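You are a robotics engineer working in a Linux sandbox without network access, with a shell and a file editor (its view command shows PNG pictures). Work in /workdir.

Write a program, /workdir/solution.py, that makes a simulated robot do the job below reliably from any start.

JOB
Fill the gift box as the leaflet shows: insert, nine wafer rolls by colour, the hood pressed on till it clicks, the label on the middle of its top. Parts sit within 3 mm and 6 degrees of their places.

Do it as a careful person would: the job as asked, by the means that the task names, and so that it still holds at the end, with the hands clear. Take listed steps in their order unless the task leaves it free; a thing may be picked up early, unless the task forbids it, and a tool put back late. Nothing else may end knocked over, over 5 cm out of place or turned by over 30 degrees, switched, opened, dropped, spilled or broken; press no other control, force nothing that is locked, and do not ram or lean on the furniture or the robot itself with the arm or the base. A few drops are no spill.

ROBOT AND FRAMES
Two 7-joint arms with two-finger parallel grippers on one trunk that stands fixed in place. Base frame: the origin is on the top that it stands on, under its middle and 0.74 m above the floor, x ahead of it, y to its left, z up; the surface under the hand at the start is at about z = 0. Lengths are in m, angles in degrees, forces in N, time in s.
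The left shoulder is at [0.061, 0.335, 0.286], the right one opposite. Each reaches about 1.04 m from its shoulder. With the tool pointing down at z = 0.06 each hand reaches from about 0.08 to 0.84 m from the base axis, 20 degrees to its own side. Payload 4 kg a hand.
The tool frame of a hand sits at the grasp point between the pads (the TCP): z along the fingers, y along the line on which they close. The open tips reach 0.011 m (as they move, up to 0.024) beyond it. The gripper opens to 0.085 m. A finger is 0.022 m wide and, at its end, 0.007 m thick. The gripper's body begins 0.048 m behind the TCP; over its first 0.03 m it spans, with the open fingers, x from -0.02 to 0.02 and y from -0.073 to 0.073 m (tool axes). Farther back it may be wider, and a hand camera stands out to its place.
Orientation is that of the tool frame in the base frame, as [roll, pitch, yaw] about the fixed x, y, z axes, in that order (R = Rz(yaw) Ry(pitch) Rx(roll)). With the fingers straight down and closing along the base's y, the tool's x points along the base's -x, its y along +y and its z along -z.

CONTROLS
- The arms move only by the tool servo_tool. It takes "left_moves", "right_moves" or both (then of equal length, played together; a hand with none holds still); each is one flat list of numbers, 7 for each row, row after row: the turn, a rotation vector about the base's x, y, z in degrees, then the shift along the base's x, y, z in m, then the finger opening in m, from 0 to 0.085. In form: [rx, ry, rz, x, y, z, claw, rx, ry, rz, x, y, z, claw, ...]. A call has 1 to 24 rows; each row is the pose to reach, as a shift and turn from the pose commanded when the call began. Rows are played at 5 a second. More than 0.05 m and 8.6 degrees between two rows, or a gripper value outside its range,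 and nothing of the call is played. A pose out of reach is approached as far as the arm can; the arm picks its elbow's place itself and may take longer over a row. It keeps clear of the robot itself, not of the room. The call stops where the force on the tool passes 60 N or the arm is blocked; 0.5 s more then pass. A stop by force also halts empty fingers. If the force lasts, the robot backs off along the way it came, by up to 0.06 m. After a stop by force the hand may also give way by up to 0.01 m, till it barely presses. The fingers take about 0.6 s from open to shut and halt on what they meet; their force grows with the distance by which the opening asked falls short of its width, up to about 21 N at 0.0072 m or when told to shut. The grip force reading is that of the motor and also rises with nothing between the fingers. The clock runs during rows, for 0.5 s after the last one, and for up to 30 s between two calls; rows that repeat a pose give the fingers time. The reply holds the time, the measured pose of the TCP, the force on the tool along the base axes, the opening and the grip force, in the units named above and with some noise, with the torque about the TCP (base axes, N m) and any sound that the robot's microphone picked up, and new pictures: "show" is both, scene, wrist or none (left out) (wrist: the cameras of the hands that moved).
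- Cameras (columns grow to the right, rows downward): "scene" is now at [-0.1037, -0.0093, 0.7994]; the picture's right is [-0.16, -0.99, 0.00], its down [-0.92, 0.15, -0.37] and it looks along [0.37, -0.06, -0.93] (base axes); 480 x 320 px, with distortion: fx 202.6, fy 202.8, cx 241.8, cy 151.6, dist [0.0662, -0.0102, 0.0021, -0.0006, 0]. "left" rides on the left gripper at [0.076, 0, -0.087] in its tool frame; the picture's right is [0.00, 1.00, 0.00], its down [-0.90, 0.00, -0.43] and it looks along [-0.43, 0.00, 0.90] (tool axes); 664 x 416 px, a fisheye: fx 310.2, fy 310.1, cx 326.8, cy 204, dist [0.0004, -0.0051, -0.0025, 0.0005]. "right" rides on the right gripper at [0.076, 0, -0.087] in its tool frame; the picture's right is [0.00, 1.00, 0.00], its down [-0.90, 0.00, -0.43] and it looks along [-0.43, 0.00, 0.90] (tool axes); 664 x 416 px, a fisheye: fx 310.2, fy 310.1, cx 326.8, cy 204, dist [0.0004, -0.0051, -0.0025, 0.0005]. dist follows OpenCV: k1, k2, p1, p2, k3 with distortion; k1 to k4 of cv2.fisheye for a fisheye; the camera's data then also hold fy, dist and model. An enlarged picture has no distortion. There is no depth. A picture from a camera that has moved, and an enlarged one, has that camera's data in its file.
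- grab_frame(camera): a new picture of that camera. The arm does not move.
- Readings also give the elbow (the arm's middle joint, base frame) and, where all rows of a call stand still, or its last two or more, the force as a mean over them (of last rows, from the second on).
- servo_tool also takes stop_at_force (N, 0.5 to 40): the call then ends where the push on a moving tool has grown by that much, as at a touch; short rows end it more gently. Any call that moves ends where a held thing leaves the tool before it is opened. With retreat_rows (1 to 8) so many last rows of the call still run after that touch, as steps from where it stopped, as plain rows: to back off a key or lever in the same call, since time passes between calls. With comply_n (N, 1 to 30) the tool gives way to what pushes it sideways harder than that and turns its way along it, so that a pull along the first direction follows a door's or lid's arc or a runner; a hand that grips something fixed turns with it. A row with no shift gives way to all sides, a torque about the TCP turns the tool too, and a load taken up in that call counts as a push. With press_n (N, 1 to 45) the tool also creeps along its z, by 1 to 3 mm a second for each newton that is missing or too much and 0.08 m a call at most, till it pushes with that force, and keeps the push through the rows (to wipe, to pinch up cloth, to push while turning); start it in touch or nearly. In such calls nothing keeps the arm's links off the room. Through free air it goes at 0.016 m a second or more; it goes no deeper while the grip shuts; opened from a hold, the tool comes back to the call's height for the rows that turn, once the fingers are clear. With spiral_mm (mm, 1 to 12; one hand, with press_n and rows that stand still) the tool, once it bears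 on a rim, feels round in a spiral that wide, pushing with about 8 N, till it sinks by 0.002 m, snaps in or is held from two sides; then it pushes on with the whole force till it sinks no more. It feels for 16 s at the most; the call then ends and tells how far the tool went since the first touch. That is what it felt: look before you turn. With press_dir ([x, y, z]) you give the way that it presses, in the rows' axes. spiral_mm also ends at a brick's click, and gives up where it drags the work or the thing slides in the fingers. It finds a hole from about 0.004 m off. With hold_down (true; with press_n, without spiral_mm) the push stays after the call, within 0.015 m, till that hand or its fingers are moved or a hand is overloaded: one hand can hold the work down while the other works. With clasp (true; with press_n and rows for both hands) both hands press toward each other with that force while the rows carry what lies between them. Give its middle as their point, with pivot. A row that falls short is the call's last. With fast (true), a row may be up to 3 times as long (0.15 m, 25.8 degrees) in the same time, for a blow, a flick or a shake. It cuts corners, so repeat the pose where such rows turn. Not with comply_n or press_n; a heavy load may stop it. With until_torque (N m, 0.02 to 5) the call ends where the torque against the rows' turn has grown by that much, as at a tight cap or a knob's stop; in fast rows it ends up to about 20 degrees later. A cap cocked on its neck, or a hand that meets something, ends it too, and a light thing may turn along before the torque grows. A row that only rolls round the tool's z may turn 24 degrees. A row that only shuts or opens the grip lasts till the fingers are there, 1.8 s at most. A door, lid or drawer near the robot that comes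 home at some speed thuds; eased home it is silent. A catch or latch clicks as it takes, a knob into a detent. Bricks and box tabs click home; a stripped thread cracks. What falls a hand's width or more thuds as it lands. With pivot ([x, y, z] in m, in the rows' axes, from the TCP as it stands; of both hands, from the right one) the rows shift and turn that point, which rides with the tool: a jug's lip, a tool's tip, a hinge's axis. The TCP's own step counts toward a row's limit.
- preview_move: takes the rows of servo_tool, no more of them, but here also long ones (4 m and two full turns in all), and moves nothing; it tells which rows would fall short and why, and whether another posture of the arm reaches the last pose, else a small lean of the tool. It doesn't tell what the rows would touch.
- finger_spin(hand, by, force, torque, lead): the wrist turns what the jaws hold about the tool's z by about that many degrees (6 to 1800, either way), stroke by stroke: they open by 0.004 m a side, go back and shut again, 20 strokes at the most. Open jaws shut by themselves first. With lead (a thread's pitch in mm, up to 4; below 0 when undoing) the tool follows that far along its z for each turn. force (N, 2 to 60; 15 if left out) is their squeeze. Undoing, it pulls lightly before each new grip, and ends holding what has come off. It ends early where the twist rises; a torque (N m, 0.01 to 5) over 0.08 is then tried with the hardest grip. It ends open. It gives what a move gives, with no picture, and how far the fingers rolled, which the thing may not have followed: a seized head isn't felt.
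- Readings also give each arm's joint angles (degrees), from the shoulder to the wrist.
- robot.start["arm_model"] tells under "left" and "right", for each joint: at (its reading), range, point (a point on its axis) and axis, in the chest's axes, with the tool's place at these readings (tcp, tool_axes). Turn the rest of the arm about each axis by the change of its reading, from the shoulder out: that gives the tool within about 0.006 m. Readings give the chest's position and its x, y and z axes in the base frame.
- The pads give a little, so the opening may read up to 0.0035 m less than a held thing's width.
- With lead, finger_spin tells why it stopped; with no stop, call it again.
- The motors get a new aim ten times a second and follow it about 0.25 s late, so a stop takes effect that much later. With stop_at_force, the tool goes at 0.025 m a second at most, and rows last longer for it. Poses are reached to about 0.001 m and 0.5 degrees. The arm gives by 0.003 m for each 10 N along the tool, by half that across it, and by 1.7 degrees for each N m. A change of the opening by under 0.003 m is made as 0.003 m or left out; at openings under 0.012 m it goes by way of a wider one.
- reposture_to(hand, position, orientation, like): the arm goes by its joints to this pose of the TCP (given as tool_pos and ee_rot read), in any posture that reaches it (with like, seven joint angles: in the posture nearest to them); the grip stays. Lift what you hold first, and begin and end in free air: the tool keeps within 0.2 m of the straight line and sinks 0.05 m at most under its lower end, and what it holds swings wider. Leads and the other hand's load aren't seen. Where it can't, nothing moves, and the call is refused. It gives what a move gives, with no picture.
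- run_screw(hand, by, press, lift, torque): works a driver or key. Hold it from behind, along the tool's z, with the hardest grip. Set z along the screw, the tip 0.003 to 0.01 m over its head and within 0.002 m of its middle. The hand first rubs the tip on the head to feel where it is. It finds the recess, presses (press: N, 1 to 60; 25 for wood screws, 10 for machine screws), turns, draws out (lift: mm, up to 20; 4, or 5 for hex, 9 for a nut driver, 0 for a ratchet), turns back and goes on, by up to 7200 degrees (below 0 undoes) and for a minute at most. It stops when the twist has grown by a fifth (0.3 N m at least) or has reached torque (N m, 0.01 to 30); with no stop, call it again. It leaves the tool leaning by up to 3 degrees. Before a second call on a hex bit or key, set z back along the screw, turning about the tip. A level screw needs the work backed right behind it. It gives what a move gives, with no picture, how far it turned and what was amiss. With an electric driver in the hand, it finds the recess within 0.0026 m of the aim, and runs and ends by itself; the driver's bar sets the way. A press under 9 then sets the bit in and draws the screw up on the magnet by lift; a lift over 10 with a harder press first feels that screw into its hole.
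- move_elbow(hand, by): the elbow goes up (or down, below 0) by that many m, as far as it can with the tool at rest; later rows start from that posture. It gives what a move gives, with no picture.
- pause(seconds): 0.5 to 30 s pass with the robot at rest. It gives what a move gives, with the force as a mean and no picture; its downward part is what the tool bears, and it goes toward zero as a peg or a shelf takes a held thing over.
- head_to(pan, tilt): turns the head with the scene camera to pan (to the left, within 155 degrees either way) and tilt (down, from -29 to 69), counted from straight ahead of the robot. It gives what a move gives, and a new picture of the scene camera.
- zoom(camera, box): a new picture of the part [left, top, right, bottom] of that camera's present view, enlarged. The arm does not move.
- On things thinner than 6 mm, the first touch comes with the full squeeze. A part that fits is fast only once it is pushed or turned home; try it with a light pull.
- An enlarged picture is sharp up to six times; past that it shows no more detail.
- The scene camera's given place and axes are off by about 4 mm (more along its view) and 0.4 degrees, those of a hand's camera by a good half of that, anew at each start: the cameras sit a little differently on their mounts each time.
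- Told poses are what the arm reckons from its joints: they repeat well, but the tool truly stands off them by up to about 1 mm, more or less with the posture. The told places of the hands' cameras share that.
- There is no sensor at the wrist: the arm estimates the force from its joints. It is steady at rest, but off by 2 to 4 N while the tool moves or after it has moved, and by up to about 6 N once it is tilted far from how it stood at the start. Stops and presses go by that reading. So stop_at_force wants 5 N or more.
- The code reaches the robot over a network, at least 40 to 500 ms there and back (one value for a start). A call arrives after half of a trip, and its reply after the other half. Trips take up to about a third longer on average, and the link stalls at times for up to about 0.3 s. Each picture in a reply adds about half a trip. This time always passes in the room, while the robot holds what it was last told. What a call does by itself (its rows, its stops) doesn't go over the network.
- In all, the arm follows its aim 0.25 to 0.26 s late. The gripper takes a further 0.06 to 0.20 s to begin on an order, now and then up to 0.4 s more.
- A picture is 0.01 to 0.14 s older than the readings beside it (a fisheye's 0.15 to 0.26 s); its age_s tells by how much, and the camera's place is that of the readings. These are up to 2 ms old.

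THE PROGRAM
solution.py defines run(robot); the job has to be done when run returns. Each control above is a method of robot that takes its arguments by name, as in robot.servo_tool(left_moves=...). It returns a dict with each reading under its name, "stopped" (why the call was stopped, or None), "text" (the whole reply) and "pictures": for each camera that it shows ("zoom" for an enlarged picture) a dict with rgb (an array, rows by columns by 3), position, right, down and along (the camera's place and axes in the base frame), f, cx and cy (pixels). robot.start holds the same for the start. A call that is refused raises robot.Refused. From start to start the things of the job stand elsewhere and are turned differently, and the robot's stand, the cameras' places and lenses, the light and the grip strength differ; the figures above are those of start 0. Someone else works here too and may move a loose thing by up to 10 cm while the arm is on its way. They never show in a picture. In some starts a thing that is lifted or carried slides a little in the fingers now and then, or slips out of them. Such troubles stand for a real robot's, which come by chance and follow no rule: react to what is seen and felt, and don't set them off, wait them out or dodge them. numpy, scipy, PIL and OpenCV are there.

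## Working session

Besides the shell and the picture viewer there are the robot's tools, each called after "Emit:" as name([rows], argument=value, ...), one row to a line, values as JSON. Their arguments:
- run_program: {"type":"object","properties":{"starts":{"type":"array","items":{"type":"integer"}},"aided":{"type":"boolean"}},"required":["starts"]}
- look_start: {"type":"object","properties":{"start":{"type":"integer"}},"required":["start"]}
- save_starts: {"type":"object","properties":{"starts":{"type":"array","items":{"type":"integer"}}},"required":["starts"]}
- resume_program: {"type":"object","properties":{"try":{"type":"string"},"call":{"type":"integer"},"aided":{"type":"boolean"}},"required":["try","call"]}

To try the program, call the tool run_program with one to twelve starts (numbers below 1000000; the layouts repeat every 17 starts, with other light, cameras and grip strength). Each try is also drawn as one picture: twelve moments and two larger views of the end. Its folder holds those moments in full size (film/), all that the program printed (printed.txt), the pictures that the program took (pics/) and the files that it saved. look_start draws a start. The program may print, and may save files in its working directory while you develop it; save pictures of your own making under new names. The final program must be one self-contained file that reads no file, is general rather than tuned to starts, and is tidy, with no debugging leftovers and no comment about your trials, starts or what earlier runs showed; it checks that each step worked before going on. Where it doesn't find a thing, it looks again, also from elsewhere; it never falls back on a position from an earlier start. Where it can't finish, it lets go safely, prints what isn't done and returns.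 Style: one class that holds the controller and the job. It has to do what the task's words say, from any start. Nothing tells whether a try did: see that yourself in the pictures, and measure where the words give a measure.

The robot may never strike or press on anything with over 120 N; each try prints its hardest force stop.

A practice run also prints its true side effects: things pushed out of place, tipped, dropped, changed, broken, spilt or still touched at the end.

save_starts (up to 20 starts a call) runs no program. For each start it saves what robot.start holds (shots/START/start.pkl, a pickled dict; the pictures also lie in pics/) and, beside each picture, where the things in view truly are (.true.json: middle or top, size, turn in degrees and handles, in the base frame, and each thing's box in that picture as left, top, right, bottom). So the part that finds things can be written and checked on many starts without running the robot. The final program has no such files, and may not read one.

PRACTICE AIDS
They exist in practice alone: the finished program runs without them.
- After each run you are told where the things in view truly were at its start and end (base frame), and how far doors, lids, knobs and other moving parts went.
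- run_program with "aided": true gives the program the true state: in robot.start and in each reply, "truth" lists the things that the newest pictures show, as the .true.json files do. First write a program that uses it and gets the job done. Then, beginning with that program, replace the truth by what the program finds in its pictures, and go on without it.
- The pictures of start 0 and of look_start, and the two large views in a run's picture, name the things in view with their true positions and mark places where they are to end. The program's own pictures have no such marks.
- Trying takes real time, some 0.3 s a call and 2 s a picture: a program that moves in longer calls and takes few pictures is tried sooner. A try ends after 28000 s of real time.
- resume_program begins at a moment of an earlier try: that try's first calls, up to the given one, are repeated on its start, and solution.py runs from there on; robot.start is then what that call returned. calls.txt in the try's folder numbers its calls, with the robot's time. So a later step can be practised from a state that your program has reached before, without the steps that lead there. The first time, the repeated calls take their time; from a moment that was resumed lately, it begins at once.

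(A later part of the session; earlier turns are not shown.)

```bash
cd /workdir; ls; wc -l dev/parts/*.py; ls runs | tail -20
```

```text
dev
pics
runs
shots
solution.py
start0
  147 dev/parts/a_head.py
  307 dev/parts/b_motion.py
  310 dev/parts/c_vision.py
  807 dev/parts/d_job.py
 1571 total
042_start34
042_start35
042_start36
042_start37
042_start38
042_start39
042_start40
048_start1008
048_start1015
048_start1026
048_start1031
048_start1032
048_start1044
048_start1063
048_start1075
048_start1082
048_start1094
048_start1097
048_start36
049_start1044
```

```bash
cd /workdir; sed -n 1,400p dev/parts/d_job.py
```

```text
    # ------------------------------------------------------------------ knowing where things are

    def corners(self, name, pose, margin=0.0):
        length, width, height = SIZE[name]
        return carry(pose, list(product((-length / 2 - margin, length / 2 + margin), (-width / 2 - margin, width / 2 + margin),
                                        (0, 0.02 if name == 'hood' else height))))

    def balls(self, name):
        """Balls that cover a thing that can be carried, in its own frame. A roll's origin is its top."""
        if name in FILLING:
            return chain((0, 0, -0.002), (0, 0, 0.008 - ROLL_LENGTH), 0.0088, 14)
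        if name == 'label':
            return np.c_[arc((0, 0, 0), LABEL_RADIUS - 0.003, 0, 330, 12)[0], np.full(12, 0.003)]
        if name == 'block':
            feet = [(x, y, 0.012, 0.012) for x, y in product((-0.026, 0, 0.026), (-0.021, 0, 0.021))]
            return np.r_[feet, moved(frame(LABEL_ON_BLOCK), self.balls('label'))]
        length, width, height = SIZE[name]
        radius = min(width, height) / 2
        return np.concatenate([chain((radius / 2 - length / 2, y, z), (length / 2 - radius / 2, y, z), radius, 12)
                               for y in {radius - width / 2, width / 2 - radius} for z in {radius, height - radius}])

    def hole(self, index):
        """The pose of a hole's mouth."""
        return self.at['insert'] @ frame((*HOLES[index], SIZE['insert'][2]))

    def note(self, name, pose):
        """Note where a thing is; what has been put together moves as one."""
        joined = ['base'] + [part for part in SEAT if part in self.done]
        if name in joined and name in self.at:
            change = pose @ inv(self.at[name])
            self.at.update({part: change @ self.at[part] for part in joined})
        self.at[name] = pose

    def survey(self):
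        """Find the things with the head camera, the arms out of its way."""
        for hand in HANDS:
            self.park(hand)
        wanted = {'base': range(0, 180, 3), 'insert': range(0, 360, 3), 'hood': range(0, 180, 2),
                  'rack': range(-135, -45, 3), 'block': range(0, 360, 6)}
        for name, hidden in (('base', 'insert' in self.done), ('hood', 'hood' in self.done), ('block', self.peeled)):
            if hidden:
                del wanted[name]
        for pan, tilt in ((0, 60), (15, 66), (-15, 54)):
            self.lens['scene'] = self.call('head_to', pan=pan, tilt=tilt)['pictures']['scene']
            shots = [self.look('scene', np.array(list(product((0.08, 0.56), (y - 0.24, y + 0.24), (0,)))))
                     for y in (0, -0.34, 0.34)]
            for name, yaws in list(wanted.items()):
                if name == 'hood' and 'base' not in self.at:
                    continue
                middle = frame((0.31, 0, SEAT[name] if name in self.done else 0))
                pose = self.search(shots, name, middle, (0.23, 0.5), yaws)[0]
                close = self.look('scene', self.corners(name, pose, 0.04))
                pose, score = self.search([close], name, pose, 0.01, range(-4, 5))
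                if score > self.sure(name):
                    self.note(name, pose)
                    del wanted[name]
                    if name == 'rack':
                        self.stock = self.rack_colours(close, pose)
            if 'leaflet' not in self.at:
                shot = self.look('scene', np.array(list(product((0.35, 0.8), (-0.45, 0.45), (0,)))))
                self.at['leaflet'] = self.search([shot], 'leaflet', frame((0.62, 0, 0)), (0.2, 0.3), range(-123, -56, 3))[0]
            if not wanted:
                return
        missing = [name for name in wanted if name not in self.at]
        if missing:
            raise RuntimeError('not found: ' + ', '.join(missing))

    def sure(self, name):
        """The least score at which a thing counts as found; a few rolls make the insert harder to tell."""
        return SURE[name] * (0.6 if name == 'insert' and 0 < len(self.filled) < len(HOLES) else 1)

    def fit_insert(self, shot, pose, slack):
        """Fit the insert's outline where the rolls in it leave it in view."""
        view = SimpleNamespace(**{**vars(shot), 'hidden': shot.hidden.copy()})
        for index in self.filled:
            shaft = chain((*HOLES[index], 0.042), (*HOLES[index], 0.086), 0.0105, 9)
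            self.hide(view, moved(pose, shaft))
        return self.fit([view], 'insert', pose, slack)

    def measure(self, hand, name, shot=None, wide=True):
        """Measure a standing thing from where the hand is, seeking it all around if it has been moved."""
        guess = self.at[name]
        level = frame(guess[:3, 3], yaw_of(guess))
        for reach, turn in ((0.03, 12), (0.13, 180 if name in ('insert', 'block') else 90))[:1 + wide]:
            if shot is None or reach > 0.1:
                shot = self.look(hand, self.corners(name, guess, reach - 0.005))
            pose, score = self.search([shot], name, level, reach, range(-turn, turn + 1, 2 if name == 'hood' else 3))
            if score < 0.8 * self.sure(name):
                continue
            share, slack = 1, (0.005, 0.005, 0, 0, 0, 3)
            if name == 'rack':
                self.stock = self.rack_colours(shot, pose)
            elif name == 'insert':
                pose, share = self.fit_insert(shot, pose, slack)
            elif hand in self.calibrated:
                pose, share = self.fit([shot], name, pose, slack)
            if share > 0.45:
                return self.note(name, pose)
        raise RuntimeError(f'the {name} is not where it was')

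    def measure_box(self, hand, shot):
        """Measure the box in a picture. Returns whether it was still about where it was thought to be."""
        before = self.at['base']
        if 'insert' not in self.done:
            self.measure(hand, 'base', shot)
        else:
            level = frame((*self.at['insert'][:2, 3], SEAT['insert']), yaw_of(self.at['insert']))
            pose, share = self.fit_insert(shot, level, (0.003, 0.003, 0.0003, 0, 0, 1.5))
            if share > 0.6:
                self.note('insert', pose)
            else:
                self.measure(hand, 'insert', shot)
        distance, angle = apart(before, self.at['base'])
        return distance < 0.012 and angle < 8

    def view_from_above(self, hand, name, height=0.15, twists=(0, 60, -60, 120, -120)):
        """Bring the hand's camera over a thing; twists are the wrist's angles to choose from."""
        self.park(OTHER[hand])
        place = self.at[name][:3, 3] * (1, 1, 0)
        heading = np.degrees(np.arctan2(*(place - self.arm[hand].shoulder)[1::-1]))
        views = [frame(place + (0, 0, z), heading + 180 + turn) @ DOWN
                 for z in (height, height + 0.07) for turn in twists]
        costs = [self.effort(hand, view, OPEN, rise=0) + rank for rank, view in enumerate(views)]
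        self.go(hand, views[int(np.argmin(costs))], OPEN)

    def calibrate(self, hand):
        """Fit the camera's true place on the hand from three views of the base."""
        shots, places = [], []
        for turn, height in ((0, 0.2), (120, 0.14), (-120, 0.14)):
            self.view_from_above(hand, 'base', height, (turn, turn + 20, turn - 20))
            shots.append(self.look(hand, self.corners('base', self.at['base'], 0.03)))
            self.measure(hand, 'base', shots[-1])
            places.append(self.at['base'])
        if max(apart(places[0], place)[0] for place in places) > 0.015:
            raise RuntimeError('the base was moved meanwhile')
        self.at['base'], share = self.fit(shots, 'base', places[0], (0.005, 0.005, 0, 0, 0, 3), 0.007, True)
        if share < 0.7:
            raise RuntimeError(f'the {hand} camera could not be calibrated')
        self.calibrated.add(hand)

    # ------------------------------------------------------------------ holding things

    def take(self, hand, name, pose):
        """Note the pose of a thing that the hand holds, and where it was first taken."""
        home = self.held[hand].home if self.held[hand] else pose
        self.homes.setdefault(name, home)
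        self.held[hand] = SimpleNamespace(name=name, inside=inv(self.tool(hand)) @ pose, home=home)
        self.load[hand] = moved(self.held[hand].inside, self.balls(name))

    def holds(self, hand):
        """Whether the thing taken is still between the fingers. A roll is too soft to be felt, the label too thin."""
        name = self.held[hand] and self.held[hand].name
        if name in FILLING:
            return self.fit_held(hand, self.look(hand, moved(self.tool(hand), self.load[hand])[:, :3]))
        return name == 'label' or name and self.reading[hand + '_finger_gap'] > self.claw[hand] + 0.001

    def fit_held(self, hand, shot):
        """Measure how the held thing sits in the fingers, where it may have slid or swung. Returns whether it does."""
        name, pads = self.held[hand].name, self.tool(hand) @ frame((0, 0, self.tip(self.claw[hand]) - 0.007))
        guesses = [raised(pads @ frame(pitch=swung) @ inv(pads) @ self.held_pose(hand), -slid)
                   for swung, slid in product((0, 6, -6, 12, -12), (0, 0.005, -0.005, 0.01, -0.01))]
        if name in FILLING:
            pose, share = self.best_fit(shot, name, guesses, (0.0005, 0.001, 0.002, 1, 3, 0), 0.003, give=(0.1, 0))
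        else:
            pose, share = self.best_fit(shot, name, guesses, (0.004, 0.002, 0.003, 0.5, 3, 1), 0.004)
        if share > 0.5:
            self.take(hand, name, pose)
        return share > 0.5

    def held_pose(self, hand):
        return self.tool(hand) @ self.held[hand].inside

    def tool_for(self, hand, pose):
        """The tool's pose that brings the held thing to this pose."""
        return pose @ inv(self.held[hand].inside)

    def pick(self, hand, name, hold, width, squeeze):
        """Grip a standing thing by this hold. Returns False, and leaves it, if it is found to have been moved."""
        claw, planned = width + 0.014, self.at[name]
        self.park(OTHER[hand])
        self.go(hand, self.aloft(hand, planned @ hold, OPEN), OPEN)
        self.measure(hand, name)
        if name == 'insert' and apart(planned, self.at['hood'])[0] < 0.2:
            with suppress(RuntimeError):
                self.measure(hand, 'hood', wide=False)
        if apart(planned, self.at[name])[0] > 0.02 or self.effort(hand, self.at[name] @ hold, claw, (name,)) > 400:
            return False
        planned = self.at[name]
        self.glide(hand, raised(planned @ hold, 0.045), claw=min(claw + 0.008, OPEN), step=0.02)
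        self.measure(hand, name)
        if apart(planned, self.at[name])[0] > 0.004:
            return False
        self.glide(hand, raised(self.at[name] @ hold, 0.04), claw=claw)
        if self.move(hand, self.at[name] @ hold, step=0.005, stop_at_force=10):
            raise RuntimeError(f'the fingers met something on the way to the {name}')
        self.grip(hand, width - squeeze)
        self.take(hand, name, self.at[name])
        if not self.holds(hand):
            raise RuntimeError(f'the fingers closed on nothing instead of the {name}')
        del self.at[name]
        return True

    def release(self, hand, claw):
        self.grip(hand, claw)
        self.held[hand], self.load[hand] = None, np.zeros((0, 4))

    def free_spot(self, hand):
        """A pose on the table, near where the held part came from, with room for the fingers around it."""
        held, best = self.held[hand], (np.inf, None)
        things = [box for name, box in self.obstacles().items() if name != 'table']
        for radius in (0, 0.02, 0.04, 0.06, 0.09):
            for offset in arc((0, 0, 0), radius, 0, 330, 12 if radius else 1)[0]:
                spot = frame(held.home[:3, 3] * (1, 1, 0) + offset, yaw_of(held.home))
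                gaps = np.array([clearance(moved(spot, self.balls(held.name)), *box) for box in things])
                cost = 400 * radius + 2000 * (ramp(gaps, 0.05, 0) ** 2).sum()
                if cost < best[0]:
                    cost += self.effort(hand, self.tool_for(hand, spot), self.claw[hand], ('table',))
                    best = min(best, (cost, spot), key=lambda choice: choice[0])
        return held.home if best[1] is None else best[1]

    def put_down(self, hand):
        """Set the held thing down safely: a part on the table, a roll or the label where it came from."""
        held = self.held[hand]
        spot = self.free_spot(hand) if held.name in SEAT else held.home
        self.go(hand, self.aloft(hand, self.tool_for(hand, spot), self.claw[hand]))
        self.move(hand, self.tool_for(hand, raised(spot, 0.0015)), step=0.005, stop_at_force=7)
        if held.name in SEAT:
            self.at[held.name] = spot
        self.release(hand, self.claw[hand] + 0.015)
        self.rise(hand)

    # ------------------------------------------------------------------ insert and hood

    def hold_on(self, name, yaw, lean, offset):
        """The tool's pose, in the part's own frame, that holds the insert or hood across its width."""
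        _, width, height = SIZE[name]
        depth = {'insert': 0.0115, 'hood': 0.028}[name] - 0.011 * abs(np.sin(np.radians(lean)))
        return self.pinch(frame((offset, 0, height - depth)), yaw, lean, width)

    def seat(self, name, turn):
        return self.at['base'] @ frame((0, 0, SEAT[name]), turn)

    def plan_part(self, name):
        """Choose the hand, its hold and the way round in which the part goes onto the base; None if none does."""
        claw, best = SIZE[name][1] + 0.014, (400, None)
        touch = (name, 'base', 'filling', 'insert') if name == 'hood' else (name, 'base')
        offsets = (0, 0.012, -0.012, 0.025, -0.025, 0.04, -0.04, 0.055, -0.055)
        for hand in HANDS:
            rival = self.parked(OTHER[hand])
            for offset, lean, yaw in product(offsets, (0, 8, -8, 15, -15, 22, 30, 38), (0, 180)):
                cost = abs(lean) + 600 * abs(offset)
                if cost < best[0]:
                    hold = self.hold_on(name, yaw, lean, offset)
                    cost += self.effort(hand, self.at[name] @ hold, claw, (name,), rival)
                    for turn in (0, 180) if cost < best[0] else ():
                        total = cost + self.effort(hand, self.seat(name, turn) @ hold, claw, touch, rival)
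                        if total < best[0]:
                            best = (total, (hand, hold, turn))
        return best[1]

    def fetch_part(self, name):
        """Pick up the insert or hood. Returns the hand, and the way round in which the part is to go."""
        for _ in range(5):
            plan = self.plan_part(name)
            if plan is None and name == 'insert':
                self.put_down(self.fetch_part('hood')[0])
                plan = self.plan_part(name)
            if plan is None:
                raise RuntimeError(f'no hand can take the {name}')
            hand, hold, turn = plan
            if self.pick(hand, name, hold, SIZE[name][1], SQUEEZE):
                self.glide(hand, raised(self.tool(hand), 0.02), step=0.008, rest=0)
                return hand, turn
        raise RuntimeError(f'the {name} does not stay in its place')

    def see_part(self, hand):
        """Measure the held part and the box in one picture. Returns whether both are about as expected."""
        name, pose = self.held[hand].name, self.held_pose(hand)
        shot = self.look(hand, np.r_[self.corners(name, pose, 0.005), self.corners('base', self.at['base'], 0.01)])
        if not self.holds(hand):
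            raise RuntimeError(f'the {name} has slipped out')
        if not self.fit_held(hand, shot):
            self.shunned.append((hand, self.tool(hand)))
            return False
        if name == 'insert':
            self.hide_solid(shot, self.corners(name, self.held_pose(hand), 0.002))
        return self.measure_box(hand, shot)

    def aim_part(self, hand, turn):
        """Hold the part beside the box, where both are seen: best not over the rack, whose wood hides edges."""
        def cost(view):
            return self.effort(hand, view, claw, rise=0) + 40 * (norm((view - self.at['rack'])[:2, 3]) < 0.15)

        name, claw = self.held[hand].name, self.claw[hand]
        for _ in range(4):
            views = [self.aloft(hand, self.tool_for(hand, self.seat(name, turn) @ frame((0, side, 0))), claw)
                     for side in np.multiply((1, -1), 0.1 if name == 'insert' else 0.13)]
            self.go(hand, min(views, key=cost))
            if self.see_part(hand):
                over = self.aloft(hand, self.tool_for(hand, self.seat(name, turn)), claw)
                return self.glide(hand, over, step=0.02)
        raise RuntimeError(f'the {name} cannot be lined up with the box')

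    def feel(self, hand, *poses):
        """Take the held thing gently through these poses. Returns whether it got to the last one."""
        way = [self.tool_for(hand, pose) for pose in poses]
        self.move(hand, *way, step=0.0015, stop_at_force=7)
        return apart(self.tool(hand), way[-1])[0] < 0.003

    def lower_insert(self, hand, turn):
        """Dip one end of the insert into the base, bring it against the wall there, and let the other follow."""
        end = frame((SIZE['insert'][0] / 2, 0, 0))
        way = [self.seat('insert', turn) @ end @ frame((along, 0, height), pitch=tilt) @ inv(end)
               for along, height, tilt in ((-0.003, 0.021, 3.5), (-0.003, 0.011, 3.5), (0.0025, 0.011, 3.5),
                                           (0.0015, 0.011, 0), (0.0015, 0.0008, 0))]
        self.glide(hand, self.tool_for(hand, way[0]), step=0.015)
        self.at['base'] = shifted(self.at['base'], 0.0015 * way[-1][:3, 0])
        return self.feel(hand, *way[1:])

    def place_insert(self):
        hand, turn = self.fetch_part('insert')
        for _ in range(3):
            self.aim_part(hand, turn)
            if self.lower_insert(hand, turn):
                break
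        else:
            raise RuntimeError('the insert does not go into the base')
        self.release(hand, SIZE['insert'][1] + 0.012)
        self.glide(hand, raised(self.tool(hand), 0.09), step=0.02)
        self.grip(hand, OPEN)
        shot = self.look(hand, self.corners('base', self.at['base'], 0.02))
        pose, share = self.fit_insert(shot, self.seat('insert', turn), (0.003, 0.003, 0.003, 2, 2, 2))
        self.hide_solid(shot, self.corners('insert', pose, 0.0007))
        self.at['base'] = self.fit([shot], 'base', self.at['base'], (0.002, 0.002, 0, 0, 0, 1), 0.003)[0]
        distance, angle = apart(pose, self.seat('insert', turn))
        if share < 0.65 or distance > 0.003 or angle > 3:
            raise RuntimeError('the insert does not sit in the base')
        self.at['insert'] = frame((*pose[:2, 3], SEAT['insert']), yaw_of(pose))

    def place_hood(self):
        hand, turn = self.fetch_part('hood')
        self.clicked = False
        for _ in range(3):
            self.aim_part(hand, turn)
            self.glide(hand, self.tool_for(hand, raised(self.seat('hood', turn), 0.032)), step=0.01)
            if self.see_part(hand):
                self.glide(hand, self.tool_for(hand, raised(self.seat('hood', turn), 0.015)), step=0.015)
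                if self.feel(hand, raised(self.seat('hood', turn), 0.002)):
                    break
        else:
            raise RuntimeError('the hood does not go over the base')
        self.release(hand, SIZE['hood'][1] + 0.014)
        self.at['hood'] = self.seat('hood', turn)

    def hood_top(self, heading=0):
        return self.at['hood'] @ frame((0, 0, SIZE['hood'][2]), heading)

    def hover(self):
        """Bring a shut hand over the hood's middle and measure the box. Returns the hand and its hold there."""
        for _ in range(3):
            top, choices = self.hood_top(), []
            for hand, lean, yaw in product(HANDS, (0, 8, -8, 15, -15), range(0, 360, 45)):
                hold = self.pinch(np.eye(4), yaw, lean, 0)
                distance, angle = apart(top @ hold, self.tool(hand))
                effort = self.effort(hand, top @ hold, 0, ('hood', 'filling'), self.parked(OTHER[hand]), 0.07)
                choices.append((effort + abs(lean) + 50 * distance + 0.03 * angle, hand, hold))
            _, hand, hold = min(choices, key=lambda choice: choice[0])
            self.park(OTHER[hand])
            self.go(hand, raised(top @ hold, 0.07), 0)
            shot = self.look(hand, self.corners('base', self.at['base'], 0.01))
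            if 'label' in self.done:
                self.hide_solid(shot, carry(top, self.balls('label')[:, :3] * 1.4))
            if self.measure_box(hand, shot):
                return hand, hold
        raise RuntimeError('the box does not stay in its place')

    def press_hood(self):
        hand, hold = self.hover()
        spot = self.hood_top() @ hold
        self.glide(hand, raised(spot, 0.018), step=0.01)
        self.move(hand, spot, step=0.002, stop_at_force=5)
        if self.tool(hand)[2, 3] > spot[2, 3] + 0.005:
            raise RuntimeError('the hood stands too high')
        for force, step in ((18, 0.0015), (28, 0.0016), (38, 0.002), (40, 0.004)):
            self.move(hand, raised(spot, -0.0009 * force), step=step, stop_at_force=force)
            self.move(hand, raised(spot, 0.004), step=0.005)
            if self.clicked:
                return
        raise RuntimeError('the hood did not click')

    # ------------------------------------------------------------------ rolls

    def plan_roll(self, colour):
        """Choose a roll of this colour, a hole for it, the hand, and the hand's poses on the roll."""
        best = (500, None)
        slot = next((slot for slot, kind in enumerate(self.stock) if kind == colour), None)
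        if slot is None:
            raise RuntimeError(f'no {colour} roll is left in the rack')
        top = frame(carry(self.at['rack'], (*SLOTS[slot], ROLL_TOP)))
```

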